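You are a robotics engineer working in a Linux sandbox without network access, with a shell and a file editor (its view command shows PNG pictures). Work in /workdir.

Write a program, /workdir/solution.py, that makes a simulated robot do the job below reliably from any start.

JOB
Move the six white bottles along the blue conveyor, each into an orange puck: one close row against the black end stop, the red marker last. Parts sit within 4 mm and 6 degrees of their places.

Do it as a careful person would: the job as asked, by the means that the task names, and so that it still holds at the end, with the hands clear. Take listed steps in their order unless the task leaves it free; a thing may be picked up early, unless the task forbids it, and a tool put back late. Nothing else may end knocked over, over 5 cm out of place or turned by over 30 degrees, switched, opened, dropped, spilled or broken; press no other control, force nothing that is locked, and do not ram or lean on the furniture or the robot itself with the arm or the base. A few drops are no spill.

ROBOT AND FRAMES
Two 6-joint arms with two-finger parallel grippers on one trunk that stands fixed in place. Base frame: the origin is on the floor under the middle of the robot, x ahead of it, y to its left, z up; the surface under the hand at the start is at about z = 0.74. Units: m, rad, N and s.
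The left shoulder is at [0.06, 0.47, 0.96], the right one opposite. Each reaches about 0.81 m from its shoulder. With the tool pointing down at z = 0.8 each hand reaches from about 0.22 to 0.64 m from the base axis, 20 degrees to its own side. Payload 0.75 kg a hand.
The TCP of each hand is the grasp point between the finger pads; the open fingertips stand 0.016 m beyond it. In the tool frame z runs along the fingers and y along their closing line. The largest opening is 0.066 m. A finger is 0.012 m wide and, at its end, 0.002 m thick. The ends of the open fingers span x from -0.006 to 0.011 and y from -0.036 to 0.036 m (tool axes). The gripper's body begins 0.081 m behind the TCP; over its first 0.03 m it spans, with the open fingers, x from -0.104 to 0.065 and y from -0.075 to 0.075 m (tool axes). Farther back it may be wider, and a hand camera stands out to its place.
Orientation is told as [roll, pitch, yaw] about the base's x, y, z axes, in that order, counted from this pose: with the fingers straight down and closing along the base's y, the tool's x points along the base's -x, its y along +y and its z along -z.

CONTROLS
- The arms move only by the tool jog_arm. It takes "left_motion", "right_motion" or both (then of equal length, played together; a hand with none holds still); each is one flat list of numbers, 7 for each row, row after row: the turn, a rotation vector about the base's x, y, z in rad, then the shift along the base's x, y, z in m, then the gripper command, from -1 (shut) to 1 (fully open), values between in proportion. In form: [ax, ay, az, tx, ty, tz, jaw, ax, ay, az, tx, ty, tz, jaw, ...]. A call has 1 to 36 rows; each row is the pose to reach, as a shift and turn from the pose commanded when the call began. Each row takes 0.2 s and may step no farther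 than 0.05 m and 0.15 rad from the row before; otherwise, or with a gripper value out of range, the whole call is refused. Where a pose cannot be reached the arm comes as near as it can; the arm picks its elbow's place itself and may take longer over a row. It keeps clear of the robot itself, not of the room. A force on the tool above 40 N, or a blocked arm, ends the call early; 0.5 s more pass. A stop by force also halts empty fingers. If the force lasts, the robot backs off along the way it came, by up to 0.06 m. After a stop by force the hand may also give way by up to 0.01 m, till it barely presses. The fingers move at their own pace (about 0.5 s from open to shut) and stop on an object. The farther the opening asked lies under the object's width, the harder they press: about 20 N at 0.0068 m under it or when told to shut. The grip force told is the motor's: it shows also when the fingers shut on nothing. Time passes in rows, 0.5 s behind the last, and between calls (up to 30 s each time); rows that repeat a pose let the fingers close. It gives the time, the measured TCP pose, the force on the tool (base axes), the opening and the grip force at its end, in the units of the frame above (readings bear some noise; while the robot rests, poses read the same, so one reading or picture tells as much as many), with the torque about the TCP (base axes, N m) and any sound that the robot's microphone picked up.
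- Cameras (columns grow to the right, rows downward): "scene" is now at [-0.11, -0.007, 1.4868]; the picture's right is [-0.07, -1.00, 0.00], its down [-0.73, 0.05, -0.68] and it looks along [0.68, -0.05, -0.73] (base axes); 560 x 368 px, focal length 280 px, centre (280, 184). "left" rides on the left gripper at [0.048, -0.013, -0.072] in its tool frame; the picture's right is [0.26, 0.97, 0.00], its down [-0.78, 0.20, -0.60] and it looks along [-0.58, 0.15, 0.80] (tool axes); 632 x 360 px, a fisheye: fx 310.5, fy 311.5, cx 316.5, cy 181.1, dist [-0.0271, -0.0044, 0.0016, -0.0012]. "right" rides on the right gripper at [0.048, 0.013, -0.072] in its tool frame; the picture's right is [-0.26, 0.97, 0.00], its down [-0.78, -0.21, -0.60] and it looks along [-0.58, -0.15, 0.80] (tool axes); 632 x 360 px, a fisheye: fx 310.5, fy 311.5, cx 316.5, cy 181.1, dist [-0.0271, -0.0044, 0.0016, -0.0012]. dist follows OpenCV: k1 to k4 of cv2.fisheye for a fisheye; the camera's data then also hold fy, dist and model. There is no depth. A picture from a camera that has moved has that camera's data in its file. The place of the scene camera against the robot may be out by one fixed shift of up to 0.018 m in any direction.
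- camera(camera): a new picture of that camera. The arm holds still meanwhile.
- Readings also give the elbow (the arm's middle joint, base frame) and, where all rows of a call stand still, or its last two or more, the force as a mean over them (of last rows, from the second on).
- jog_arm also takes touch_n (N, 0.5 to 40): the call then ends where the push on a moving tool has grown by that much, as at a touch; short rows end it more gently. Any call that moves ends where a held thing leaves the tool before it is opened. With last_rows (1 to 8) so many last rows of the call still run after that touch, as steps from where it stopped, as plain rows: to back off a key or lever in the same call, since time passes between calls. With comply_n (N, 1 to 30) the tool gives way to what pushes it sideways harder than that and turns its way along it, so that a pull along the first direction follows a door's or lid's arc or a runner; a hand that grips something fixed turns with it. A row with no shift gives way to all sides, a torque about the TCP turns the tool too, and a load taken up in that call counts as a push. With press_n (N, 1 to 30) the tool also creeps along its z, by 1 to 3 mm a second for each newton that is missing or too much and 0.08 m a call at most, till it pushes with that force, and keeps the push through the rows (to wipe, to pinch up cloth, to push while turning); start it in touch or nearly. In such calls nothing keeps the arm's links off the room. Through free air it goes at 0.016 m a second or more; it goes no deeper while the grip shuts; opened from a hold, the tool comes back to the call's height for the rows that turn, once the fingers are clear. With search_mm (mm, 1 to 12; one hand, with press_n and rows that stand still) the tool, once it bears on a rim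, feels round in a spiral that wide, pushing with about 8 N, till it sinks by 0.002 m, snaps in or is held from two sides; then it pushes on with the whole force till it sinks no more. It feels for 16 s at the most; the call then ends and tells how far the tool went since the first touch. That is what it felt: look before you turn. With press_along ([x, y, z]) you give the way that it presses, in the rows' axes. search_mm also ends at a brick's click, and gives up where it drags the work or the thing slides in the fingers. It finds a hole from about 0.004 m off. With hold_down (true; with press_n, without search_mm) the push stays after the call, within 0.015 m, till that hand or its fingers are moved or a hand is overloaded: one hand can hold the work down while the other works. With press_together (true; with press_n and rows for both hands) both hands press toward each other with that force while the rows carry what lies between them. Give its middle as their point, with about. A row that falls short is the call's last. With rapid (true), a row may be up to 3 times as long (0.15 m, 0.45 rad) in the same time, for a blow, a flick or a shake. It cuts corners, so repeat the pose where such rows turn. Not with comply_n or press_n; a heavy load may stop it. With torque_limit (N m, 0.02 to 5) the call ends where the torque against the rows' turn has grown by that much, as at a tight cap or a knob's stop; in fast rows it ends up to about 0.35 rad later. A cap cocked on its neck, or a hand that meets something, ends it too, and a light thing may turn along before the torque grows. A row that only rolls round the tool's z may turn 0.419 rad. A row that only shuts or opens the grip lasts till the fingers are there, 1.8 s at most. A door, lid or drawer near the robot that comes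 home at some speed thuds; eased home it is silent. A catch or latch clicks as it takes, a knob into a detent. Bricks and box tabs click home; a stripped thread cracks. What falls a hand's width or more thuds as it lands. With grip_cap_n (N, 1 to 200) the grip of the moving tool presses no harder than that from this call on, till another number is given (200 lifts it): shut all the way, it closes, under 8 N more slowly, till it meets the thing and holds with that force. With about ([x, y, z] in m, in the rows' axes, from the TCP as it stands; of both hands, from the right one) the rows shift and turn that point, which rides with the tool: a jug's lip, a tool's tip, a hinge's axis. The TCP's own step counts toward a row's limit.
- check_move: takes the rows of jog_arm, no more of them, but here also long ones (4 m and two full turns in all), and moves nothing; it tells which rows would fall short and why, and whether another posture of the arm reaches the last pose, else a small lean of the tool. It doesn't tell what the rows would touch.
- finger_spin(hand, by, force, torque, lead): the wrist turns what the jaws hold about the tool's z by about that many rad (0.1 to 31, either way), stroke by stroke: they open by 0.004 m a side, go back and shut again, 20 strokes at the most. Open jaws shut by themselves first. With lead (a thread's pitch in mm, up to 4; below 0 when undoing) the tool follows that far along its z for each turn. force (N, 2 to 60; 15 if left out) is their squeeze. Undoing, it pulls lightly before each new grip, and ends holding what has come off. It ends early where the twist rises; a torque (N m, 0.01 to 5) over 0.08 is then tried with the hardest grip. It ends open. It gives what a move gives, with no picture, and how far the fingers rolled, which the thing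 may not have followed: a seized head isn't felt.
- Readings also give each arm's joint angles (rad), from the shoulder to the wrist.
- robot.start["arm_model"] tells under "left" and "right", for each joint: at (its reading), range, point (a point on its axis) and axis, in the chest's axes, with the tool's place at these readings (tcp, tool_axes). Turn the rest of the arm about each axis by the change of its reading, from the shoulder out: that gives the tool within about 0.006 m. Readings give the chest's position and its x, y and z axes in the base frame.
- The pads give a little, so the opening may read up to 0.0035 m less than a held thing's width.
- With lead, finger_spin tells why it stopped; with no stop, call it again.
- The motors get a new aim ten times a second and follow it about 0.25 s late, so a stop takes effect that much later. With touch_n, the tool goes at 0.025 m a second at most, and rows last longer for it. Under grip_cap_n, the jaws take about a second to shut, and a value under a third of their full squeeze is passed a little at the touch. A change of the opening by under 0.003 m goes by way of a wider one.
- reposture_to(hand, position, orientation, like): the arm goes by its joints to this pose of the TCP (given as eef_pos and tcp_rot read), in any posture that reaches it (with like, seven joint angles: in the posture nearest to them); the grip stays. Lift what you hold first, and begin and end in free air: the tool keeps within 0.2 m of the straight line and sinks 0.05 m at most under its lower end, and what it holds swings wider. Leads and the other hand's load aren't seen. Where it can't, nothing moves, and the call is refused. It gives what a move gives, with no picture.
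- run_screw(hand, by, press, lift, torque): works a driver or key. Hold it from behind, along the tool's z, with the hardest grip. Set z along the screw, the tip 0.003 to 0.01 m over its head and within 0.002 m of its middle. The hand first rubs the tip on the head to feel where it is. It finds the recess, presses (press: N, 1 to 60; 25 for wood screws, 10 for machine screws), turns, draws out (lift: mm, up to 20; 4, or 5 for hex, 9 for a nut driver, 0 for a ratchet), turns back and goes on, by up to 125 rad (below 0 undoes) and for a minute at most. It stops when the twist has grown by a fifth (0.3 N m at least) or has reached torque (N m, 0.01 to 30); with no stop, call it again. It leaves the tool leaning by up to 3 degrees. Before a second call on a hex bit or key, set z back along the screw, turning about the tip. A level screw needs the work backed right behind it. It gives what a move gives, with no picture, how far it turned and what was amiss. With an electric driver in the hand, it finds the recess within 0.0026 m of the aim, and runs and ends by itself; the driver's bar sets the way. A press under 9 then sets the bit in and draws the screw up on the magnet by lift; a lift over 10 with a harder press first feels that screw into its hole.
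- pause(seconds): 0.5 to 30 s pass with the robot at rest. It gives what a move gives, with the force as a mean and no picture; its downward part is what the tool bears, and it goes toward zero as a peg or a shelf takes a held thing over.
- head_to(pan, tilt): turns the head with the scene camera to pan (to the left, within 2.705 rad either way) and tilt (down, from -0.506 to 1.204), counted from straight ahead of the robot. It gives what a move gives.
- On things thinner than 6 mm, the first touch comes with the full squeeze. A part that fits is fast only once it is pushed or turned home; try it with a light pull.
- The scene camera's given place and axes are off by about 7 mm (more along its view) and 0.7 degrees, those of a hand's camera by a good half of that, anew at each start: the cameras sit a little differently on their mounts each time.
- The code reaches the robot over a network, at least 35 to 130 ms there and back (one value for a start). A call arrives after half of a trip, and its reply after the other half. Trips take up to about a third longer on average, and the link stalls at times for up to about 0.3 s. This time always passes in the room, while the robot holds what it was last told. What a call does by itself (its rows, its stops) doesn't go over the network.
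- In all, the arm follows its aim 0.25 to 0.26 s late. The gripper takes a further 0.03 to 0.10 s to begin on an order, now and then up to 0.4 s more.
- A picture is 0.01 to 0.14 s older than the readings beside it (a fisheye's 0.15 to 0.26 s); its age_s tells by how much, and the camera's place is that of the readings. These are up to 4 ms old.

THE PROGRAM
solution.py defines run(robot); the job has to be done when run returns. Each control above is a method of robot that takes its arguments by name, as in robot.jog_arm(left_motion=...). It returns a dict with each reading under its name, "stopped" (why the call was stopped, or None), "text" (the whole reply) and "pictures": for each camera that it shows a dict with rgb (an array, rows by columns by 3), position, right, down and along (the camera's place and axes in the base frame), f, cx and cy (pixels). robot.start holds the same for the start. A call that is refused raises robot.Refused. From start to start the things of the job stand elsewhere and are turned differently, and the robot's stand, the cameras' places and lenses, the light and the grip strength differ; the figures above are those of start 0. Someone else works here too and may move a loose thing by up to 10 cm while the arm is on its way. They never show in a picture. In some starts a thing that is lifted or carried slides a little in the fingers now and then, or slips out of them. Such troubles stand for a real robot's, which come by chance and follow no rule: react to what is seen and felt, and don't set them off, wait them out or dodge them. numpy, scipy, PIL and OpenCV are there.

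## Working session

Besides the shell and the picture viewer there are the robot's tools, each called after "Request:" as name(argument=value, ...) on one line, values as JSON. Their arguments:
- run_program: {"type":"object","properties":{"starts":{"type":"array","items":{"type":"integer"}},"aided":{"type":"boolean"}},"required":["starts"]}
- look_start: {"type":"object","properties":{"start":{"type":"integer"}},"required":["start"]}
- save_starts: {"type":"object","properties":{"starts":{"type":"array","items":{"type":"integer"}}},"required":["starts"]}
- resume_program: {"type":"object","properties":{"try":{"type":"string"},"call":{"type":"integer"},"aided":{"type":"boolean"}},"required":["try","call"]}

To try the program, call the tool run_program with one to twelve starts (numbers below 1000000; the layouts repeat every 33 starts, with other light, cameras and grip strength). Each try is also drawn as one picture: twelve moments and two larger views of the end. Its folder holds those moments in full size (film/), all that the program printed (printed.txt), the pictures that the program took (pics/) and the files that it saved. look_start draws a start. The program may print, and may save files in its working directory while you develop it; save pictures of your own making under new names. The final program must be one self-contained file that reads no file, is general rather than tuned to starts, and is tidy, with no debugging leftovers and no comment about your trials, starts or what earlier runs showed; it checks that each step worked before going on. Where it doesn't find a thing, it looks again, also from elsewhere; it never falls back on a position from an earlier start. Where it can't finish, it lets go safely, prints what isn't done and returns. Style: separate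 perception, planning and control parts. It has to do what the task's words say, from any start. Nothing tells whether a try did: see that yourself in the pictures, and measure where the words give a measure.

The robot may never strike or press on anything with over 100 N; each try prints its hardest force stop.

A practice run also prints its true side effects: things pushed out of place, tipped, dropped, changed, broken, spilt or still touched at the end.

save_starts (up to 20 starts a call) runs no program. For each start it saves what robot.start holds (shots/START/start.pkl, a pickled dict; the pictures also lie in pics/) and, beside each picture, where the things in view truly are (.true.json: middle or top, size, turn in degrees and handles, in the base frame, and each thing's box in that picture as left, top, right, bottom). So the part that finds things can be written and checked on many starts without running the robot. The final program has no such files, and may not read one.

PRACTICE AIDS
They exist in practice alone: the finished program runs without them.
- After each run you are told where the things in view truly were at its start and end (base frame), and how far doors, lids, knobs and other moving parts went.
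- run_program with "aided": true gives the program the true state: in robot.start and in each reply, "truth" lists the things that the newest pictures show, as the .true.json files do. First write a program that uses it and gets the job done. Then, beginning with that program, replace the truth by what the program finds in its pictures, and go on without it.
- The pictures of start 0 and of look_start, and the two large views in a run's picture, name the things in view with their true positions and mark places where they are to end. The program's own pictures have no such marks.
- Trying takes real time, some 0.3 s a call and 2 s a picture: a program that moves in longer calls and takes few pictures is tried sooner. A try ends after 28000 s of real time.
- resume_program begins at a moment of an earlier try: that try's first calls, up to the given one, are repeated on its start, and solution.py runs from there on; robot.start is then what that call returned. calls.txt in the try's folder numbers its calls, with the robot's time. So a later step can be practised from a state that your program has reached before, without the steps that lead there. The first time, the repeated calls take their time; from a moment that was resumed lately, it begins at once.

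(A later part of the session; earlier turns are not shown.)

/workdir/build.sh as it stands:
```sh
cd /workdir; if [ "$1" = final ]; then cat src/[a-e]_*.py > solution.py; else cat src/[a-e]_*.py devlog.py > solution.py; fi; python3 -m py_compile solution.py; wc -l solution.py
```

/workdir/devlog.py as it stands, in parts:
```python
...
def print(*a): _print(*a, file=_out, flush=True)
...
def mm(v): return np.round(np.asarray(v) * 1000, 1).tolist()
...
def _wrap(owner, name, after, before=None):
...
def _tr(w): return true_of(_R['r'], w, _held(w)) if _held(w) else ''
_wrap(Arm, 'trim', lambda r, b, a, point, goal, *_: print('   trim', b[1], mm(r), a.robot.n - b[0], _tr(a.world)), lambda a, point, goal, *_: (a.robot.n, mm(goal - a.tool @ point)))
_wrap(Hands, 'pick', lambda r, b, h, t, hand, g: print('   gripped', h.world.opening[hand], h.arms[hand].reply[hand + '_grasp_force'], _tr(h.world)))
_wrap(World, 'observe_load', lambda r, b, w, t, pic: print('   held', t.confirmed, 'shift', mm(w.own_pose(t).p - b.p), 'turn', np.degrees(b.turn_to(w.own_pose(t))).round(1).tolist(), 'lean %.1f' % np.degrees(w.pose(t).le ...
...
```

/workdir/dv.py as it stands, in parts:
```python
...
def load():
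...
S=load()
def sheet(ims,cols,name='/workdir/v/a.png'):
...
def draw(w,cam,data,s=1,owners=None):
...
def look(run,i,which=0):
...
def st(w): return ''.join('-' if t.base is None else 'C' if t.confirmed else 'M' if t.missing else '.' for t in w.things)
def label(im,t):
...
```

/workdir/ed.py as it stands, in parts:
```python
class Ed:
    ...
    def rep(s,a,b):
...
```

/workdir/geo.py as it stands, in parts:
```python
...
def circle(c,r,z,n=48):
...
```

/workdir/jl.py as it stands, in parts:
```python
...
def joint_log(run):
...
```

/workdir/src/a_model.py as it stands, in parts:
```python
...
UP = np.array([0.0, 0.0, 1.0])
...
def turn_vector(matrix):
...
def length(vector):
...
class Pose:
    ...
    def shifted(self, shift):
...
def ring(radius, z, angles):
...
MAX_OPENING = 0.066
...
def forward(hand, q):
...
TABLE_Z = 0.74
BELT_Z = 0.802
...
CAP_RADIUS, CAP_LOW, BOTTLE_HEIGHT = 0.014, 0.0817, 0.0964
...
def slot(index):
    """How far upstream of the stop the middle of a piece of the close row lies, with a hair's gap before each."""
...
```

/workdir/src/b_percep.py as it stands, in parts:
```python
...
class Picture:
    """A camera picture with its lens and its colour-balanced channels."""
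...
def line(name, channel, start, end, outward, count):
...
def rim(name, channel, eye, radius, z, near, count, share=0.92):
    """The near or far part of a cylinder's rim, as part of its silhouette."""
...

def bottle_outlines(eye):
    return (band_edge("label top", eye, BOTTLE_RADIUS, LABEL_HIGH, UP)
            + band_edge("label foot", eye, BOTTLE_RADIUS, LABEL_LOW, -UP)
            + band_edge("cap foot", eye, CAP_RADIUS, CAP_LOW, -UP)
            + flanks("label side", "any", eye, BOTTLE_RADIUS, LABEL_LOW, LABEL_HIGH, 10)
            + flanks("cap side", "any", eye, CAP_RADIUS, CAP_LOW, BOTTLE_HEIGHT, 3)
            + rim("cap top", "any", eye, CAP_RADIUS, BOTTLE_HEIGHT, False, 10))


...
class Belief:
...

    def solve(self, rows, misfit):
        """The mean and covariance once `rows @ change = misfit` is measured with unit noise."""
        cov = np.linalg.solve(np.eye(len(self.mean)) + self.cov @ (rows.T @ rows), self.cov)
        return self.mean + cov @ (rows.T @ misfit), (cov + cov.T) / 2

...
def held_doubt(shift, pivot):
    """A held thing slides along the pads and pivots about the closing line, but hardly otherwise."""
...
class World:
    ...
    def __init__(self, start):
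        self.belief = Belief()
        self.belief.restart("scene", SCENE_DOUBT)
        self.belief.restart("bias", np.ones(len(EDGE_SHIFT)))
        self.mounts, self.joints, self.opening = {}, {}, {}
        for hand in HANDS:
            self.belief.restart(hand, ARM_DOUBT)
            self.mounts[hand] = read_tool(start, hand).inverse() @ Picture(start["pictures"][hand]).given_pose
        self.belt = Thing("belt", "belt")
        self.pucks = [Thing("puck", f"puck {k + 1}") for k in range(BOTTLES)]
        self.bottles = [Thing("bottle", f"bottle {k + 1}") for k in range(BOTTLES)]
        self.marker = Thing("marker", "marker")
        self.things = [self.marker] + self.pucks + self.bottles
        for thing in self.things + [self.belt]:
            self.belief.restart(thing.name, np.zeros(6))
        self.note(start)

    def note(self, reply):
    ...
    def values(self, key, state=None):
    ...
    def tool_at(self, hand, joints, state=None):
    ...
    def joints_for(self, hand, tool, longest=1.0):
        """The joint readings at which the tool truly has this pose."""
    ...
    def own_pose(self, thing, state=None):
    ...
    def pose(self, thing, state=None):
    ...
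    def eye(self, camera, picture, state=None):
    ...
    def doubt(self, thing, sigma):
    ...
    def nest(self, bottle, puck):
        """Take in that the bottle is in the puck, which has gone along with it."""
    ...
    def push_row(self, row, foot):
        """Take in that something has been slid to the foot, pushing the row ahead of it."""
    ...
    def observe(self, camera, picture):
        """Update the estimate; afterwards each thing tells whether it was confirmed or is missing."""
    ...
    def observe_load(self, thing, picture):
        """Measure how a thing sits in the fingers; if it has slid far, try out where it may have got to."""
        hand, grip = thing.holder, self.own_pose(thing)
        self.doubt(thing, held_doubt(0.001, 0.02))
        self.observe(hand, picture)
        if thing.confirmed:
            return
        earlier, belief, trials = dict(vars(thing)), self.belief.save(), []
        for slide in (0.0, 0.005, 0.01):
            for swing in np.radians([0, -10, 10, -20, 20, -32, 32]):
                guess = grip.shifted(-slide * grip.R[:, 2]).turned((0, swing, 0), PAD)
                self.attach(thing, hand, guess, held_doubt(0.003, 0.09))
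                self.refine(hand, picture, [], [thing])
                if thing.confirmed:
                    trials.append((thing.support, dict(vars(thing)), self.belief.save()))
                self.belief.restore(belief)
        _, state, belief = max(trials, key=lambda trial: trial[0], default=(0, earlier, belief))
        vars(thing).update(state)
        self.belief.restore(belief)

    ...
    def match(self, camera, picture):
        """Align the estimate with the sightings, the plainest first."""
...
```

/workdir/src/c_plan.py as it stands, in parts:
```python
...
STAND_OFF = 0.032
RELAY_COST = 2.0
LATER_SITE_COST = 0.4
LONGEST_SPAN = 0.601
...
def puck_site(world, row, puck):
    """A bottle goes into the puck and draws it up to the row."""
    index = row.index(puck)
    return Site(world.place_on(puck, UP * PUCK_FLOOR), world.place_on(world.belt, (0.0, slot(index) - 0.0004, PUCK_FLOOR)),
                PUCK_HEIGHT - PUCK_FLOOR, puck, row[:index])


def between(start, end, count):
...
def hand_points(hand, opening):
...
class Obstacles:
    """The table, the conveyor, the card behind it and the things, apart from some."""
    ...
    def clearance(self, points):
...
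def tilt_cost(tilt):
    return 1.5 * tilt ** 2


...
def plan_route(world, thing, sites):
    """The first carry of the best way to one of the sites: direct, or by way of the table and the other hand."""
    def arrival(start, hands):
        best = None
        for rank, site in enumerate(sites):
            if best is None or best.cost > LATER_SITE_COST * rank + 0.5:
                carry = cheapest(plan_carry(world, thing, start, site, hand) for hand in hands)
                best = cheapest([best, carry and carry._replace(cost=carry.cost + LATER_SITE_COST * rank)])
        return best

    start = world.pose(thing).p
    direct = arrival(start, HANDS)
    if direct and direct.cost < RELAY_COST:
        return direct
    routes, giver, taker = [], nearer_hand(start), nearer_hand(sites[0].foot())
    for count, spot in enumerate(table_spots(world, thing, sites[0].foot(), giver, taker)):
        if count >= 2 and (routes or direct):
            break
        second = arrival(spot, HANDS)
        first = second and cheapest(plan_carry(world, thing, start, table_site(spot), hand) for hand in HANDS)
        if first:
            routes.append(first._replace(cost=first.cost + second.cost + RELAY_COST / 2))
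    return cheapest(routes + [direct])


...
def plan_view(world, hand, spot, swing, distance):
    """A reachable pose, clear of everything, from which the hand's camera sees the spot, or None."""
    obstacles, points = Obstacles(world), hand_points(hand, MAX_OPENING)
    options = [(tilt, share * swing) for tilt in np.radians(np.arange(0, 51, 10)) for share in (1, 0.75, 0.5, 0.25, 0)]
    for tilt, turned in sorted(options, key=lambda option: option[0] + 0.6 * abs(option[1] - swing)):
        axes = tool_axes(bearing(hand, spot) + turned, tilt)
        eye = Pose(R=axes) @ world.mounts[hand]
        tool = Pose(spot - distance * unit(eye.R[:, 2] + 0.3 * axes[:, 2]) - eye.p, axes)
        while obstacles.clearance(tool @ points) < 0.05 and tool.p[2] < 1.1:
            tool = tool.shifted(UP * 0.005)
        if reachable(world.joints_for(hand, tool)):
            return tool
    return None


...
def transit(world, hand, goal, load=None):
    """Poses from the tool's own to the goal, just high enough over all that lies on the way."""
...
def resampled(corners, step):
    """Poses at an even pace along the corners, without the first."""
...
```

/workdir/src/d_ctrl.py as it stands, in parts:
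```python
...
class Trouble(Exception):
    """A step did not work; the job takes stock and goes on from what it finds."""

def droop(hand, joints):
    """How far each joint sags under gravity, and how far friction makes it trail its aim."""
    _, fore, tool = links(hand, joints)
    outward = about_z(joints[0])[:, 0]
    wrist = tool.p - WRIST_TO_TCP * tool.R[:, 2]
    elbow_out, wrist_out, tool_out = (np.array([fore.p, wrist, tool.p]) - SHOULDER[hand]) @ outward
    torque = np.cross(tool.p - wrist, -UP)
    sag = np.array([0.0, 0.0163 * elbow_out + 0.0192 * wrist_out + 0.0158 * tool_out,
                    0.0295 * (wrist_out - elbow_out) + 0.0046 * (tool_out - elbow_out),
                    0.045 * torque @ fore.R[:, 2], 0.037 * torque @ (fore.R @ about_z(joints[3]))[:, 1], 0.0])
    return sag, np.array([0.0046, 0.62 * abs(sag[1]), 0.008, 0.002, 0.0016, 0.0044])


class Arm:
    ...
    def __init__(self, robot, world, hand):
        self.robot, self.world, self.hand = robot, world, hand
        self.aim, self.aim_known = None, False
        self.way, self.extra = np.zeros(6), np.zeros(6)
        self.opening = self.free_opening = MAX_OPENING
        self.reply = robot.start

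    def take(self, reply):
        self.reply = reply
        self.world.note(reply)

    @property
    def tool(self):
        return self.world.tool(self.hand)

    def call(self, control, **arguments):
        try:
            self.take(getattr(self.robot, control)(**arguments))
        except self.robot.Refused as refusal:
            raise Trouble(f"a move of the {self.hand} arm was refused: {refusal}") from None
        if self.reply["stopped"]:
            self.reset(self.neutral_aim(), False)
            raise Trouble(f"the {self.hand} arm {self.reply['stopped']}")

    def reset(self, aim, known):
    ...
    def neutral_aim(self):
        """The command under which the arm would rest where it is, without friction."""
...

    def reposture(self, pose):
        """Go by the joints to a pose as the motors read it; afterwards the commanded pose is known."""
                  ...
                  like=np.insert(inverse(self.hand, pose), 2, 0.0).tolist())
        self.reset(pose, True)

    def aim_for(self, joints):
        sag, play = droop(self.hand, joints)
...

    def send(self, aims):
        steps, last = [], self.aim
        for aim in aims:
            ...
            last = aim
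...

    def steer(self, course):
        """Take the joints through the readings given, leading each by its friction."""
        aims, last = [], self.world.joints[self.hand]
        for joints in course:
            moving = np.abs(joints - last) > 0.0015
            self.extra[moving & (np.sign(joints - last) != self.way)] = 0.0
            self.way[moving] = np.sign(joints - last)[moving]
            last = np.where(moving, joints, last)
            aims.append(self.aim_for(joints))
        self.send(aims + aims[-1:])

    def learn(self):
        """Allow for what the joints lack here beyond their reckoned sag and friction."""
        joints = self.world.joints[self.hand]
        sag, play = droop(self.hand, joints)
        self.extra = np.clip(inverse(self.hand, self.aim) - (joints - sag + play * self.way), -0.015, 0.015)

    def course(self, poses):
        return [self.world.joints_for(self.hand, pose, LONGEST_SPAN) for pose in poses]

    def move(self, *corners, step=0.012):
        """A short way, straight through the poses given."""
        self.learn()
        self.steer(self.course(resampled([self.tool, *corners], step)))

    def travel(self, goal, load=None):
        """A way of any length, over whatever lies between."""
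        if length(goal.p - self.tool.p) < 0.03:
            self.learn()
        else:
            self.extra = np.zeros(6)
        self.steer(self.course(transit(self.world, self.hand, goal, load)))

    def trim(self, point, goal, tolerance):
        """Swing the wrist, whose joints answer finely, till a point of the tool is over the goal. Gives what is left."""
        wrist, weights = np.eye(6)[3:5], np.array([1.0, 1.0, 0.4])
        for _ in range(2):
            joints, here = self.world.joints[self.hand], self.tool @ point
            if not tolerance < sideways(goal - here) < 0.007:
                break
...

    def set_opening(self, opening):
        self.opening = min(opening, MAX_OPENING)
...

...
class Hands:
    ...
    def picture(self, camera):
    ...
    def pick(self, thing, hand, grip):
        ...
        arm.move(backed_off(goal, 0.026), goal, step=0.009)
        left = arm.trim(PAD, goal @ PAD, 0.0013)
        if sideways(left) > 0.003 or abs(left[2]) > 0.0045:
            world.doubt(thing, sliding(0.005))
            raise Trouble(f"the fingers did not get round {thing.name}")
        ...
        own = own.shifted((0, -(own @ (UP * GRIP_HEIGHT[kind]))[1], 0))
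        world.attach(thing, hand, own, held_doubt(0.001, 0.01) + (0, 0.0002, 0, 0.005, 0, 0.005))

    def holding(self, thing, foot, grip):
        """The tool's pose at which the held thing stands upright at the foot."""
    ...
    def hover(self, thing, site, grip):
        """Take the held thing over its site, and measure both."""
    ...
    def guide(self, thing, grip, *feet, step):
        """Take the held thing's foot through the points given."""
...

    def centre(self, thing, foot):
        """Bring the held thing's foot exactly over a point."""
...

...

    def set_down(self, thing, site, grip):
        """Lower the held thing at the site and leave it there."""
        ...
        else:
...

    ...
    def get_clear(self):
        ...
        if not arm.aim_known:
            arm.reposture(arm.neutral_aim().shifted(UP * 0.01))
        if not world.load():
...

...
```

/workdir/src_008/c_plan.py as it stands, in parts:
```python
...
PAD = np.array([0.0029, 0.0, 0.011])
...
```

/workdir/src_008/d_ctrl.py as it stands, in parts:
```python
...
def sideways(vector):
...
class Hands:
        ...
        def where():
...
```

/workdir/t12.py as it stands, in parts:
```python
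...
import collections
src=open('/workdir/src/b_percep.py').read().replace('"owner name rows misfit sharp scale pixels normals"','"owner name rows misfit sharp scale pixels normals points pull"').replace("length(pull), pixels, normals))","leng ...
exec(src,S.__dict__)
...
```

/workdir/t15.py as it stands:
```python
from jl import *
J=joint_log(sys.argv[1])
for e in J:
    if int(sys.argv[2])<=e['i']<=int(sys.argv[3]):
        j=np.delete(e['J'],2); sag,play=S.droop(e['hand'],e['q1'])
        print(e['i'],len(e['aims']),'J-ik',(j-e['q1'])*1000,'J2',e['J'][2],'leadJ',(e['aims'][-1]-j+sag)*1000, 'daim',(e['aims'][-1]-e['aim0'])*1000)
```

```bash
cd /workdir && cat > t17.py <<'E'
from jl import *
np.set_printoptions(precision=2)
T=[];Z=[]
for run in sys.argv[1:]:
    J=joint_log(run)
    for p,e in zip(J,J[1:]):
        if e['stopped'] or p['hand']!=e['hand']: continue
        d=e['aims'][-1]-e['aim0']; j0,j1=np.delete(p['J'],2),np.delete(e['J'],2)
        sag,play=S.droop(e['hand'],j0); lead=e['aim0']-j0+sag
        if len(e['aims'])==2 and np.abs(d[:3]).max()<2e-4: T.append(np.r_[d,j1-j0,lead/play,j0[2]/1000]*1000)
        if len(e['aims'])==3 and np.abs(d).max()<1e-5 and abs(e['jaw']-p['jaw'])<1e-3: Z.append((j1-j0)*1000)
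T=np.array(T); Z=np.array(Z)
print('zero',len(Z),Z.std(0))
print('trim',len(T),'sd dq',T[:,6:12].std(0))
for k in (3,4):
    c=np.polyfit(T[:,k],T[:,6+k],1); print(k,c,np.std(T[:,6+k]-np.polyval(c,T[:,k])))
for k in (0,1,2,5):
    for lo,hi in ((-9,-1.2),(-1.2,-.8),(-.8,-.4),(-.4,.4),(.4,.8),(.8,1.2),(1.2,9)):
        Y=T[(T[:,12+k]/1000>lo)&(T[:,12+k]/1000<hi)]
        if len(Y): print('joint',k,'lead/play',lo,hi,len(Y),'dq mean %.1f sd %.1f'%(Y[:,6+k].mean(),Y[:,6+k].std()))
r=T[:,10]-T[:,4]
for lo,hi in ((.5,.9),(.9,1.2),(1.2,1.6),(1.6,3)):
    m=(T[:,18]>lo)&(T[:,18]<hi); print(lo,hi,m.sum(),r[m].std(),(T[m,9]-T[m,3]).std(),T[m,8].std(),np.corrcoef(r[m],T[m,8])[0,1])
E
python3 t17.py 011_start9 011_start12 011_start14 011_start16 011_start17 011_start15 011_start5
```

```text
zero 57 [0.69 0.78 1.45 0.65 0.78 0.58]
trim 423 sd dq [1.05 2.31 3.86 6.1  8.28 2.81]
3 [ 0.24 -0.51] 5.837446492332561
4 [ 0.7  -0.57] 5.275155769878731
joint 0 lead/play -9 -1.2 95 dq mean -1.0 sd 1.4
joint 0 lead/play -1.2 -0.8 67 dq mean -0.3 sd 0.7
joint 0 lead/play -0.8 -0.4 34 dq mean -0.1 sd 0.3
joint 0 lead/play -0.4 0.4 34 dq mean 0.0 sd 0.0
joint 0 lead/play 0.4 0.8 28 dq mean 0.0 sd 0.0
joint 0 lead/play 0.8 1.2 37 dq mean 0.2 sd 0.4
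joint 0 lead/play 1.2 9 40 dq mean 0.9 sd 1.2
joint 1 lead/play -9 -1.2 57 dq mean -1.6 sd 2.0
joint 1 lead/play -1.2 -0.8 71 dq mean -1.1 sd 1.6
joint 1 lead/play -0.8 -0.4 12 dq mean -0.3 sd 0.7
joint 1 lead/play -0.4 0.4 26 dq mean 0.9 sd 1.6
joint 1 lead/play 0.4 0.8 83 dq mean 0.8 sd 1.6
joint 1 lead/play 0.8 1.2 153 dq mean 1.8 sd 2.0
joint 1 lead/play 1.2 9 21 dq mean 3.1 sd 2.2
joint 2 lead/play -9 -1.2 22 dq mean -5.5 sd 5.7
joint 2 lead/play -1.2 -0.8 22 dq mean -2.6 sd 3.0
joint 2 lead/play -0.8 -0.4 42 dq mean -0.3 sd 2.2
joint 2 lead/play -0.4 0.4 117 dq mean 0.4 sd 2.9
joint 2 lead/play 0.4 0.8 65 dq mean 1.3 sd 2.7
joint 2 lead/play 0.8 1.2 66 dq mean 1.5 sd 2.4
joint 2 lead/play 1.2 9 89 dq mean 3.5 sd 4.1
joint 5 lead/play -9 -1.2 56 dq mean -2.7 sd 3.0
joint 5 lead/play -1.2 -0.8 35 dq mean -1.2 sd 1.7
joint 5 lead/play -0.8 -0.4 37 dq mean -1.0 sd 1.7
joint 5 lead/play -0.4 0.4 94 dq mean -0.1 sd 1.4
joint 5 lead/play 0.4 0.8 36 dq mean 0.3 sd 0.8
joint 5 lead/play 0.8 1.2 29 dq mean 1.1 sd 1.9
joint 5 lead/play 1.2 9 52 dq mean 2.2 sd 3.2
0.5 0.9 149 7.087423780235439 8.152899638450817 4.957347012402733 -0.6230986472011389
0.9 1.2 178 5.26047802630332 7.142684888168021 3.4120554225850563 -0.5220391647003189
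1.2 1.6 74 5.210486037007689 6.305565219423261 2.2725214064408465 -0.2997240493362089
1.6 3 22 4.591072363054094 16.573771803858758 1.7368157431402391 -0.2633376515492475
```

```bash
cd /workdir && cat >> t17.py <<'E'
im=np.full((600,1200,3),255,np.uint8)
for n,k in enumerate((3,4)):
    o=300+600*n; cv2.line(im,(o-300,600),(o+300,0),(200,200,200)); cv2.line(im,(o-300,300),(o+300,300),(200,200,200)); cv2.line(im,(o,0),(o,600),(200,200,200))
    for t in T: cv2.circle(im,(int(o+8*t[k]),int(300-8*t[6+k]+np.random.uniform(-3,3))),2,(255,0,0) if t[18]<.9 else (0,0,255),-1)
sheet([im],1)
E
python3 t17.py 011_start9 011_start12 011_start14 011_start16 011_start17 011_start15 011_start5 >/dev/null
```

```text
(no output)
```

View /workdir/v/a.png

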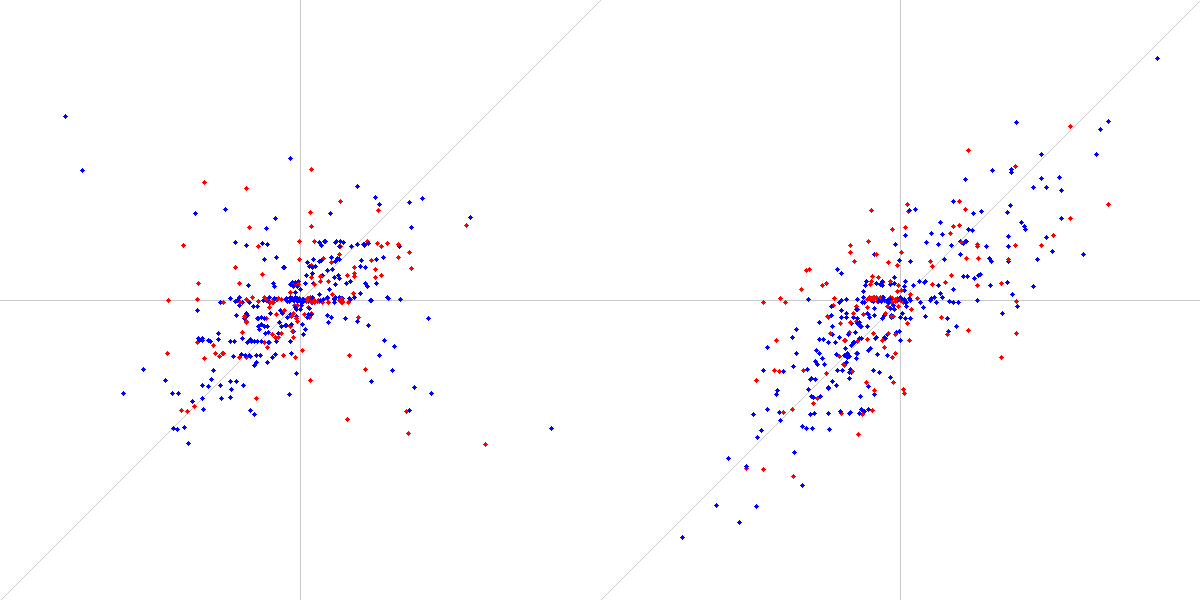

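```bash
cd /workdir && grep -B28 "rests on something" runs/011_start17/out.txt | cut -c1-170 | head -18; python3 tr.py 011_start17 272 283 | cut -c1-220; python3 snap.py 011_start17 011_start15 011_start5
```

```text
   guide [-1.3, 1.2, -3.1] true [565, -64, 881] t4 err [-4.2, 1.2, -0.9] [12.6, -12.7, -3.0]
   trim [1.3, -1.2, 3.1] [0.7, 1.4, 0.5] 2 true [565, -66, 884] t5 err [-3.9, 1.1, -1.3]
   guide [3.4, -1.6, 5.5] true [568, -66, 877] t5 err [-3.5, 1.1, -1.3] [-0.8, 1.5, 4.1]
   268 look left .......CCCCC. [560.8, -292.0]
   held True shift [0.7, -0.2, -0.6] turn [0.1, 0.8, -0.2] lean 1.3 true [565, -62, 890] t4 err [-4.5, 0.0, -2.0]
   guide [-2.7, 2.6, -6.5] true [566, -62, 878] t4 err [-4.6, 0.4, -1.3] [-2.9, 3.3, 1.3]
   trim [2.7, -2.6, 6.5] [-0.1, 0.5, 3.7] 1 true [568, -65, 881] t5 err [-4.5, 0.9, -1.5]
   guide [1.0, -1.4, 5.8] true [569, -65, 878] t6 err [-4.4, 0.6, -2.0] [-8.5, 7.5, 2.4]
   273 look left .......CCCCC. [560.8, -292.0]
   held True shift [0.2, -0.2, -0.3] turn [0.1, 0.2, -0.1] lean 0.8 true [566, -63, 890] t5 err [-3.8, 0.7, -2.5]
   guide [-0.5, 0.8, 1.1] true [564, -63, 886] t5 err [-4.2, 0.3, -1.7] [12.1, -13.3, -3.4]
   trim [0.5, -0.8, -1.1] [0.8, -0.7, -1.5] 2 true [564, -64, 887] t5 err [-4.5, 1.2, -2.3]
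   guide [1.2, -2.9, 4.3] true [566, -67, 877] t6 err [-4.7, 1.1, -2.5] [-2.9, 4.0, 3.3]
   279 look left .......CCCCC. [560.8, -292.0]
   held True shift [0.1, -0.2, 0.0] turn [0.1, 0.1, -0.1] lean 0.7 true [569, -62, 891] t5 err [-4.9, -0.0, -2.4]
   guide [2.6, 2.5, 2.0] true [569, -60, 888] t6 err [-4.9, 0.2, -2.8] [11.1, -12.9, -3.8]
   trim [-2.6, -2.5, -2.0] [0.2, 0.1, -1.7] 1 true [567, -62, 888] t5 err [-4.9, 0.4, -3.1]
   guide [1.3, -0.7, 3.8] true [568, -63, 877] t6 err [-5.0, 0.8, -3.0] [0.0, 0.3, 4.6]
272 jog_a l 3 [-7.6 -4.7 45.2] [-1.3 -1.2 -0.4] tcp [552.5 -65.6 936.5] F [0.7, 0.1, -6.4] o 0.0272 [('o', [565, -64, 816], 0), ('w', [566, -63, 890], 5)] 
273 camera left
274 jog_a l 3 [-4.   0.2 -9.6] [ 0.2 -0.  -0.3] tcp [550.1 -65.8 933.2] F [12.1, -13.3, -3.4] o 0.0272 [('w', [564, -63, 886], 5), ('o', [565, -64, 816], 0)] 
275 jog_a l 2 [ 0.1 -0.3  0.6] [-0.2 -0.1 -0. ] tcp [549.9 -65.9 933.5] F [3.9, -3.4, -4.1] o 0.0272 [('w', [564, -64, 887], 5), ('o', [565, -64, 816], 0)] 
276 jog_a l 2 [ 0.2 -0.2  0.5] [-0.1 -0.1 -0. ] tcp [549.7 -66.  933.7] F [3.9, -3.2, -4.8] o 0.0272 [('w', [564, -64, 887], 5), ('o', [565, -64, 816], 0)] 
277 jog_a l 6 [  0.3  -1.4 -39. ] [ 1.6  1.1 -0.2] tcp [551.  -68.8 923.4] F [-2.9, 4.0, 3.3] o 0.0272 [('w', [566, -67, 877], 6), ('o', [566, -65, 817], 2)] 
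278 jog_a l 4 [ 8.6  6.4 48. ] [-0.8 -2.   0.6] tcp [554.1 -65.1 938.2] F [3.6, -3.5, -5.9] o 0.0272 [('o', [566, -64, 816], 0), ('w', [569, -62, 891], 5)] 
279 camera left
280 jog_a l 3 [-5.9 -1.3 -8.9] [ 0.2 -0.1 -0.5] tcp [553.9 -63.5 935. ] F [11.1, -12.9, -3.8] o 0.0272 [('o', [566, -64, 816], 0), ('w', [569, -60, 888], 6)] 
281 jog_a l 2 [-1.6 -1.3 -0.3] [-1.1  1.3  0.3] tcp [552.5 -64.5 934.7] F [7.8, -7.8, -4.0] o 0.0272 [('o', [566, -64, 816], 0), ('w', [567, -62, 888], 5)] 
282 jog_a l 6 [ -0.5  -0.6 -42.4] [ 2.3  0.8 -0.4] tcp [552.6 -65.4 923.7] F [0.0, 0.3, 4.6] o 0.0272 [('o', [566, -65, 816], 1), ('w', [568, -63, 877], 6)] 
283 jog_a l 6 [ 1.1 -6.1 -7.4] [-0.5 -0.5 -0.1] tcp [555.  -72.  923.8] F [-7.4, 11.3, 7.2] o 0.0272 [('o', [567, -66, 816], 1), ('w', [570, -67, 877], 4)] 
done
011_start17 82 367 368
done
011_start15 93 413 414
done
011_start5 110 504 505
```

```bash
cd /workdir && grep -B38 "rests on something" runs/011_start17/out.txt | cut -c1-170 | head -12; cat > t18.py <<'E'
from dv import *
run=sys.argv[1]; ims=[]
for i in map(int,sys.argv[2:]):
    w,cam,d,tr=look(run,i); pic=S.Picture(d)
    if w.load(): w.observe_load(w.load(),pic); print(i,'lean',np.degrees(w.pose(w.load()).R[:2,2]),'own',np.degrees(S.turn_vector(w.own_pose(w.load()).R)),w.own_pose(w.load()).p*1000)
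    else: w.observe(cam,pic)
    print(st(w),'arm',w.values(cam)*1000,'sd',np.sqrt(np.diag(w.belief.cov))[w.belief.block[cam]]*1000,'q',w.joints.get(cam))
    ims.append(label(draw(w,cam,d,2),i))
sheet(ims,1)
E
python3 t18.py 011_start17 258 263
```

```text
   251 look left .........C..C [560.8, -292.1]
   trim [-0.2, 1.9, -0.9] [-0.6, -0.8, -1.8] 1 
   gripped 0.0272 26.8 true [565, 443, 850] t0 err [-1.6, 0.8, 0.2]
   256 look left .......CCCCC. [560.8, -292.1]
   held True shift [1.4, -0.5, -2.2] turn [0.1, 1.7, -0.2] lean 1.9 true [564, -64, 890] t0 err [-3.8, -0.1, -0.9]
   guide [-2.2, 0.4, -4.0] true [564, -64, 880] t1 err [-4.0, 0.7, -0.8] [11.7, -13.5, -2.6]
   trim [2.2, -0.4, 4.0] [-0.5, -0.6, 2.5] 2 true [566, -63, 881] t2 err [-3.8, -0.1, -0.3]
   guide [5.2, 0.2, 7.2] true [570, -63, 878] t3 err [-3.8, -0.0, -0.6] [-5.3, 5.4, 3.6]
   262 look left .......CCCCC. [560.8, -292.1]
   held True shift [2.7, -0.4, -2.0] turn [0.2, 2.8, -0.3] lean 3.2 true [565, -63, 887] t1 err [-3.7, 0.9, -1.2]
   guide [-1.3, 1.2, -3.1] true [565, -64, 881] t4 err [-4.2, 1.2, -0.9] [12.6, -12.7, -3.0]
   trim [1.3, -1.2, 3.1] [0.7, 1.4, 0.5] 2 true [565, -66, 884] t5 err [-3.9, 1.1, -1.3]Traceback (most recent call last):
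  File "/workdir/t18.py", line 4, in <module>
    w,cam,d,tr=look(run,i); pic=S.Picture(d)
               ~~~~^^^^^^^
  File "/workdir/dv.py", line 51, in look
    _,cam,w=[s for s in sn if s[0]==i][which]
            ~~~~~~~~~~~~~~~~~~~~~~~~~~^^^^^^^
IndexError: list index out of range
```

```bash
cd /workdir && grep -B40 "rests on something" runs/011_start17/out.txt | cut -c1-170 | head -3; python3 t18.py 011_start17 256 262 273
```

```text
   placed true [565, -115, 856] t0 err [-3.3, -0.9, 0.2] off [0.1, -0.2, 0.0]
248 bottle 3 [563.4, 444.1, 802.0] -> ('left', [562.0, -63.6, 808.0], -65.3, 1.18, [27.0, -47.0, 50.0])
   251 look left .........C..C [560.8, -292.1]
256 lean [ 4.  -3.5] own [  29.4 -121.8  -16. ] [76.1 -0.6 61.8]
.......CCCCC. arm [ 14.2  -5.    2.5 -51.1   9.9  14.    0.5   3.4   0.3  -5.    2.3   2.7  -2.6   4.6   0.1] sd [3.2 1.7 1.8 1.6 1.7 2.8 2.  1.6 0.9 0.1 0.2 0.3 1.  1.  2.2] q [-0.8  0.9  0.7  0.1  0.6 -0. ]
262 lean [ 3.2 -2.3] own [  29.4 -121.7  -16. ] [76.3 -0.6 61.6]
.......CCCCC. arm [ 14.5  -4.8   2.4 -51.5   9.5  13.4   0.7   3.4   0.4  -5.    2.3   2.8  -2.6   4.5   0.1] sd [3.2 1.7 1.9 1.8 1.8 2.9 2.  1.6 0.9 0.1 0.2 0.3 1.  1.  2.2] q [-0.8  0.9  0.8  0.1  0.5 -0. ]
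273 lean [ 0.7 -0.5] own [  29.1 -121.5  -16.5] [76.6 -1.  61.1]
.......CCCCC. arm [ 14.   -4.5   2.7 -52.3   9.2  12.5   0.7   3.2   0.3  -5.    2.4   2.8  -2.5   4.3   0.4] sd [3.2 1.8 1.9 2.  2.1 3.1 2.  1.6 0.9 0.1 0.2 0.3 1.  1.  2.2] q [-0.8  0.9  0.9  0.1  0.4 -0. ]
```

View /workdir/v/a.png

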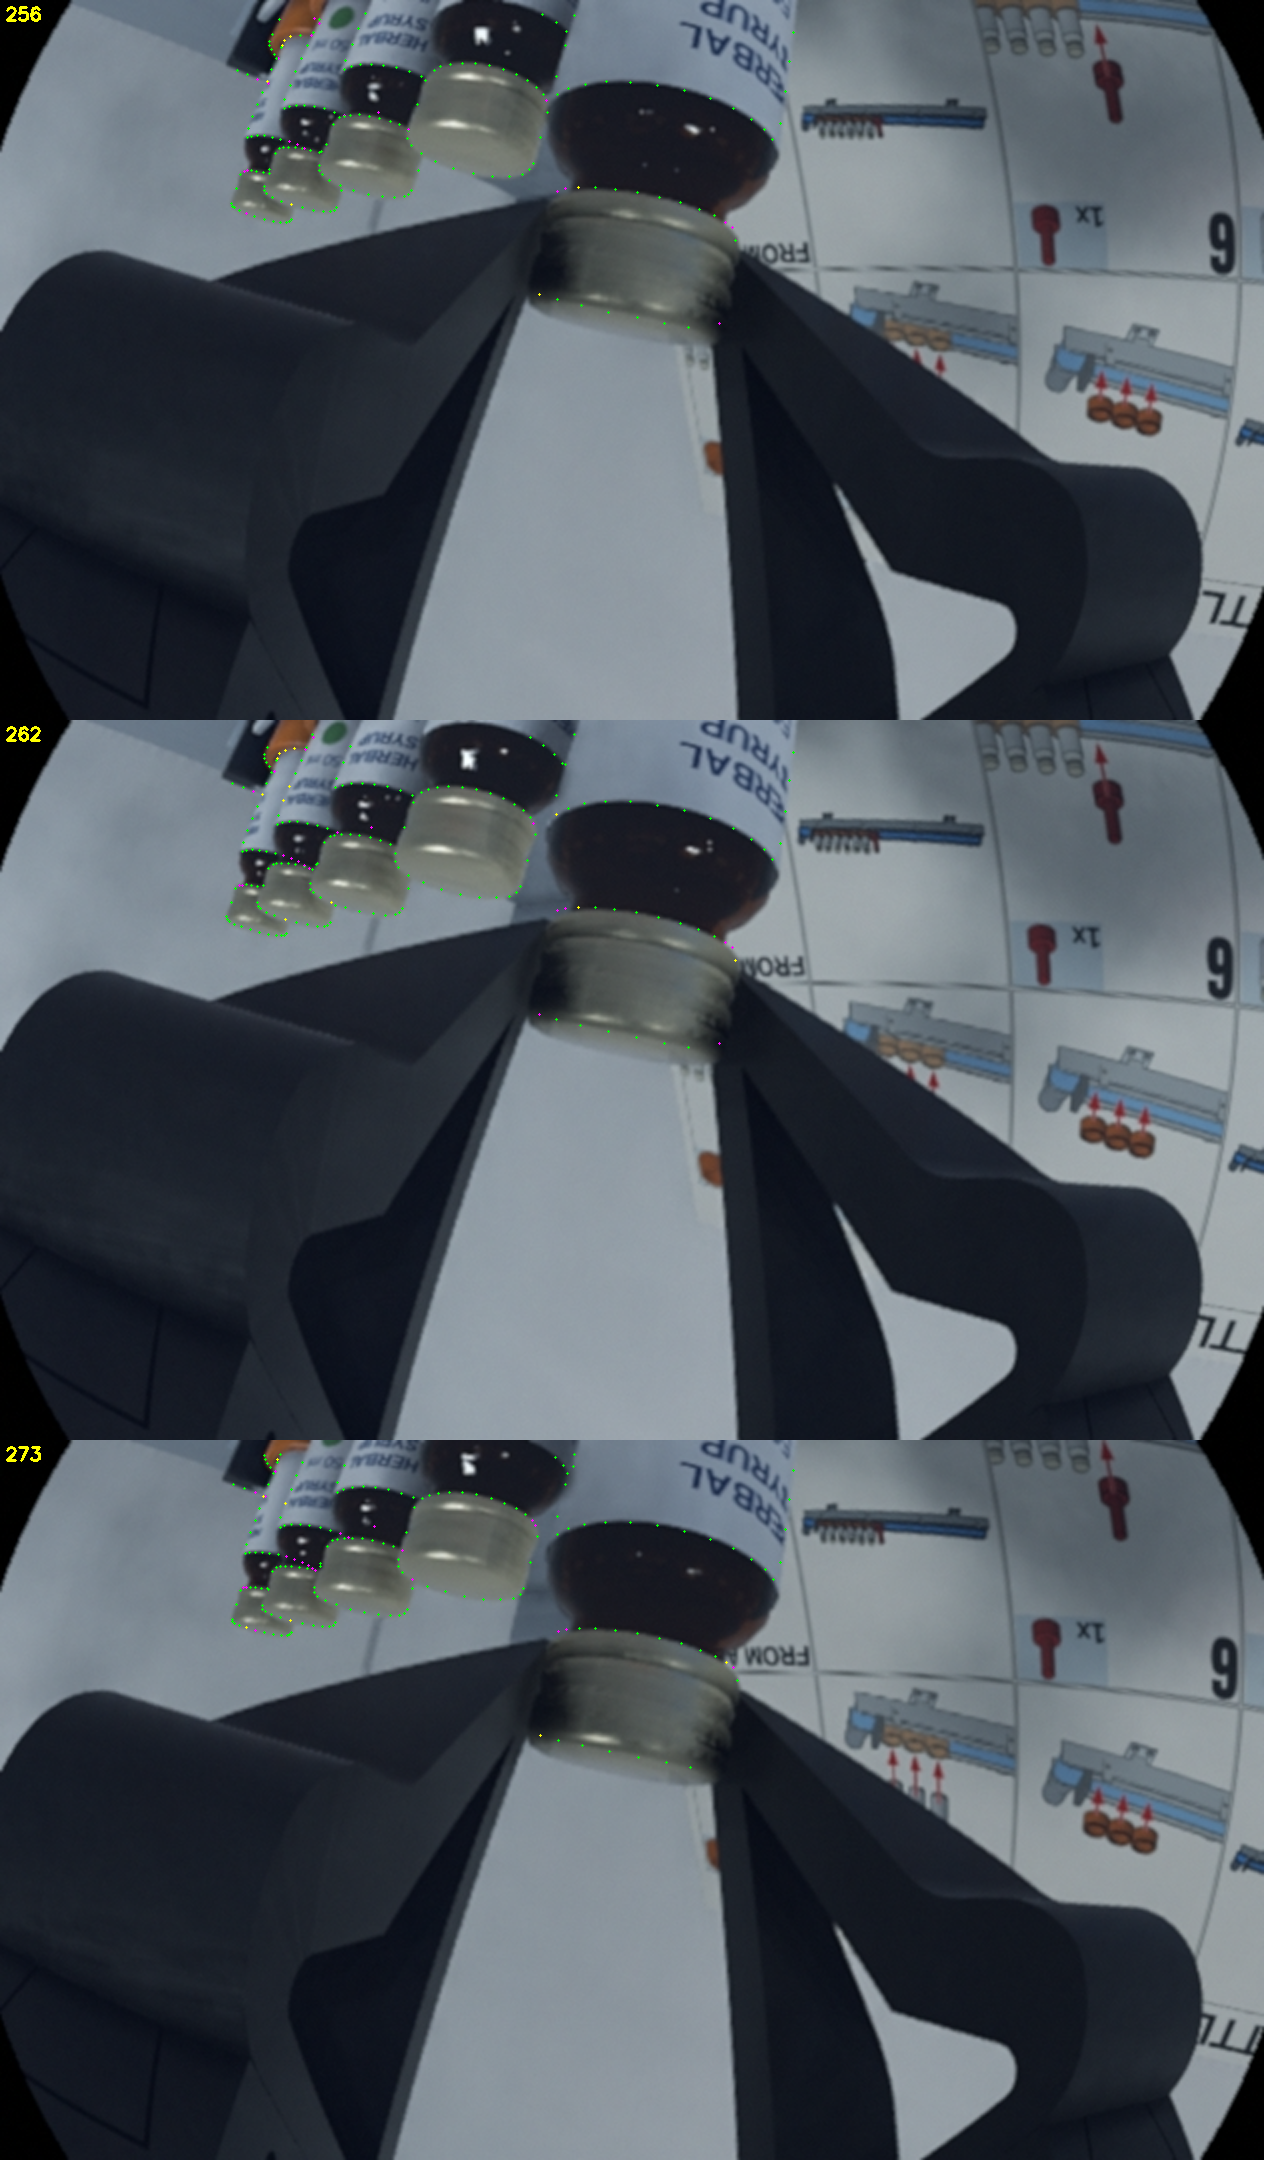

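```bash
cd /workdir && python3 - <<'E'
import re,glob,numpy as np
np.set_printoptions(precision=1,suppress=True)
for f in sorted(glob.glob('runs/009_*/out.txt')):
    if 'start5' in f: continue
    A=[];B=[]
    for l in open(f):
        m=re.match(r'\s+settle (\[.*?\]) (\[.*?\]) (\d+) (.*)',l)
        if m: (B if m[4].strip() else A).append(eval(m[1]))
    A=np.array(A);B=np.array(B)
    print(f[5:15],'pick',A.mean(0),A.std(0),np.abs(A).max(0),'thread',B.mean(0),B.std(0),np.abs(B).max(0))
E
```

```text
009_start0 pick [0.8 0.2 0. ] [0.6 1.  1.4] [1.9 1.9 3.6] thread [0.1 0.7 0.6] [1.  1.  1.3] [1.7 3.  2.4]
009_start1 pick [0.2 0.3 0.9] [0.6 0.6 1. ] [1.6 1.2 4. ] thread [ 0.2 -0.1  2.5] [0.9 0.9 1.4] [2.2 1.7 3.9]
009_start2 pick [0.4 0.4 0.4] [0.8 0.7 1.1] [2.1 1.9 3.6] thread [1.  0.7 2.7] [0.6 1.  1.8] [2.  2.2 6. ]
009_start3 pick [ 0.6 -0.3 -0.1] [0.6 0.9 0.5] [1.3 2.  1. ] thread [0.5 1.  3. ] [0.8 0.9 1.5] [1.6 2.4 5.9]
009_start6 pick [0.5 0.2 0.4] [1.  0.8 1.1] [3.4 1.5 3.6] thread [1.  0.9 2.6] [1.4 1.  1.5] [3.6 2.7 4.6]
009_start8 pick [ 0.1 -0.   0.2] [0.5 0.7 0.9] [1.1 1.6 2.3] thread [0.9 0.8 3. ] [0.7 0.7 1.2] [2.3 1.7 5.4]
009_start9 pick [0.4 0.2 0.3] [1.  0.8 0.9] [2.4 1.9 2.5] thread [0.7 1.1 1.7] [0.6 1.1 1.5] [1.6 2.9 4. ]
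```

```bash
cd /workdir && python3 - <<'E'
from ed import Ed
with Ed('src/d_ctrl.py') as e:
    e.rep("def droop(hand, joints):","def droop(hand, joints, loaded):")
    e.between("    sag = np.array([0.0, 0.0163","                    0.045 * torque","""    load = 0.0035 * loaded
    sag = np.array([0.0, 0.0163 * elbow_out + 0.0192 * wrist_out + (0.0158 + load) * tool_out,
                    0.0295 * (wrist_out - elbow_out) + (0.0046 + load) * (tool_out - elbow_out),
""")
    e.rep("        self.way, self.extra = np.zeros(6), np.zeros(6)\n","")
    e.between("            self.reset(self.neutral_aim(), False)","    def reposture(self",'''            self.aim, self.aim_known = self.aim_for(self.joints), False
            raise Trouble(f"the {self.hand} arm {self.reply['stopped']}")

''')
    e.rep("        self.reset(pose, True)\n","        self.aim, self.aim_known = pose, True\n")
    e.rep('''    def call(self, control''','''    @property
    def joints(self):
        return self.world.joints[self.hand]

    def call(self, control''')
    e.between("    def aim_for(self, joints):","    def send(",'''    def aim_for(self, joints, way=0.0):
        """The command that brings the joints to these readings, each coming the way given."""
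        sag, play = droop(self.hand, joints, any(thing.holder == self.hand for thing in self.world.things))
        return forward(self.hand, joints - sag + play * way)

''')
    e.between("    def steer(self, course):","    def set_opening(",'''    def steer(self, course):
        """Take the joints through the readings given, leading each by its friction."""
        aims, last, way = [], self.joints, np.zeros(6)
        for joints in course:
            moving = np.abs(joints - last) > 0.0015
            way[moving] = np.sign(joints - last)[moving]
            last = np.where(moving, joints, last)
            aims.append(self.aim_for(joints, way))
        self.send(aims + aims[-1:])

    def follow(self, poses):
        self.steer([self.world.joints_for(self.hand, pose, LONGEST_SPAN) for pose in poses])

    def move(self, *corners, step=0.012):
        """Go straight through the poses given."""
        self.follow(resampled([self.tool, *corners], step))

    def travel(self, goal, load=None):
        """Go to the goal over whatever lies between."""
        self.follow(transit(self.world, self.hand, goal, load))

    def swing(self, point, shift):
        """Shift a point of the tool a little sideways by the wrist alone, whose joints answer the most finely."""
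        wrist, weights, here = np.eye(6)[3:5], np.array([1.0, 1.0, 0.4]), self.tool @ point
        slopes = 1e5 * weights * [self.world.tool_at(self.hand, self.joints + 1e-5 * axis) @ point - here for axis in wrist]
        change = np.linalg.solve(slopes @ slopes.T + 0.03 ** 2 * np.eye(2), slopes @ (weights * shift))
        self.steer([self.joints + change @ wrist])

    def settle(self, goal, point, tolerance, height_tolerance):
        """Nudge a point of the tool to where the goal has it. Gives what is left."""
        for attempt in range(4):
            error = goal @ point - self.tool @ point
            if abs(error[2]) > height_tolerance or sideways(error) > 0.005:
                self.move(goal.shifted(np.clip(0.15 * attempt * error, -0.002, 0.002)))
            elif sideways(error) > tolerance * (1 + 0.25 * attempt):
                self.swing(point, error)
        return goal @ point - self.tool @ point

''')
    e.rep('''        left = arm.trim(PAD, goal @ PAD, 0.0013)
        if sideways(left) > 0.003 or abs(left[2]) > 0.0045:
''','''        if length(goal @ PAD - arm.tool @ PAD) > 0.008 or length(arm.settle(goal, PAD, 0.0018, 0.003)) > 0.005:
''')
    e.rep("held_doubt(0.001, 0.01) + (0, 0.0002, 0, 0.005, 0, 0.005))","held_doubt(0.001, 0.008) + (0, 0.0002, 0, 0.005, 0, 0.005))")
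    e.between("    def centre(self, thing, foot):","    def set_down(self",'''    def centre(self, thing, grip, foot):
        """Bring the held thing's foot exactly over a point."""
        self.arms[thing.holder].settle(self.holding(thing, foot, grip), self.world.own_pose(thing).p, 0.0009, 0.0035)

    def thread(self, thing, site, grip):
        """Bring the held thing's foot in below the rim round its site."""
        for offset in [np.zeros(3)] * 2 + list(ring(0.0018, 0.0, np.radians([0, 180, 90, 270]))):
            self.hover(thing, site, grip)
            foot = site.foot() + offset
            self.guide(thing, grip, foot + UP * (site.rim + 0.005), step=0.005)
            self.centre(thing, grip, foot + UP * (site.rim + 0.005))
            self.guide(thing, grip, foot + UP * 0.35 * site.rim, step=0.003)
            if self.world.pose(thing).p[2] < foot[2] + 0.7 * site.rim:
                return
        raise Trouble(f"{thing.name} does not go in")

    def slide_home(self, thing, site, grip):
        """Slide the held thing to the site's end, just over the floor, and measure that it is there."""
        world = self.world
        start, end = world.pose(thing).p, site.end() + UP * 0.002
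        self.guide(thing, grip, (*start[:2], end[2] + 0.002), end, step=0.004)
        world.push_row(site.pushed, world.pose(thing).p)
        if site.puck:
            world.nest(thing, site.puck)
        if thing.kind != "puck":
            world.observe_load(thing, self.picture(thing.holder))
        self.centre(thing, grip, site.end() + UP * 0.001)

''')
    e.rep("arm.reposture(arm.neutral_aim().shifted(UP * 0.01))","arm.reposture(arm.aim_for(arm.joints).shifted(UP * 0.01))")
with Ed('src/c_plan.py') as e:
    e.rep("slot(index) - 0.0004","slot(index) + 0.0003")
    e.rep("    return 1.5 * tilt ** 2\n","    return 1.5 * tilt ** 2 + 25 * np.maximum(tilt - 0.52, 0) ** 2\n")
    e.rep("RELAY_COST = 2.0","RELAY_COST = 1.0")
    e.rep("direct.cost < RELAY_COST:","direct.cost < 1.5 * RELAY_COST:")
    e.rep("second.cost + RELAY_COST / 2","second.cost + RELAY_COST")
    e.rep('''    obstacles, points = Obstacles(world), hand_points(hand, MAX_OPENING)
''','''    obstacles, points = Obstacles(world), hand_points(hand, MAX_OPENING)
    floor = TABLE_Z if hand in world.aligned else BELT_Z + BOTTLE_HEIGHT
''')
    e.rep("while obstacles.clearance(tool @ points) < 0.05 and","while min(obstacles.clearance(tool @ points), (tool @ points)[:, 2].min() - floor) < 0.05 and")
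with Ed('src/b_percep.py') as e:
    e.rep('''            + rim("cap top", "any", eye, CAP_RADIUS, BOTTLE_HEIGHT, False, 10))''','''            + (rim("cap top", "any", eye, CAP_RADIUS, BOTTLE_HEIGHT, False, 10) if from_above else []))''')
    e.rep('''def bottle_outlines(eye):
''','''def bottle_outlines(eye):
    from_above = eye[2] - BOTTLE_HEIGHT > 0.3 * sideways(eye)
''')
    e.rep('''    def solve(self, rows, misfit):''','''    def loosen_along(self, key, change):
        at = self.block[key]
        self.cov[np.ix_(at, at)] += np.outer(change, change)

    def solve(self, rows, misfit):''')
    e.rep("        self.doubt(thing, held_doubt(0.001, 0.02))\n","        self.doubt(thing, held_doubt(0.0003, 0.004))\n        self.belief.loosen_along(thing.name, np.r_[0.003 * grip.R[:, 2], 0, 0, 0])\n")
    e.rep("        self.note(start)\n","        self.aligned = set()\n        self.note(start)\n")
with Ed('devlog.py') as e:
    e.between("_wrap(Arm, 'trim'","_wrap(Hands, 'pick'","_wrap(Arm, 'settle', lambda r, b, a, goal, point, *_: print('   settle', b[1], mm(r), a.robot.n - b[0], _tr(a.world)), lambda a, goal, point, *_: (a.robot.n, mm(goal @ point - a.tool @ point)))\n")
E
grep -n "droop" jl.py t1*.py | head; sed -i 's/S.droop(\([^)]*\))/S.droop(\1,0)/' jl.py t14.py t15.py t16.py t17.py
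```

```text
jl.py:22:            sag,play=S.droop(e['hand'],e['q1'])
t14.py:15:    q=S.inverse(h,S.read_tool(r,h)); sag,play=S.droop(h,q)
t15.py:5:        j=np.delete(e['J'],2); sag,play=S.droop(e['hand'],e['q1'])
t16.py:10:        q=np.delete(e['J'],2); sag,play=S.droop(e['hand'],q); ex=a[-1]-q+sag-play*np.sign(d)
t17.py:9:        sag,play=S.droop(e['hand'],j0); lead=e['aim0']-j0+sag
```

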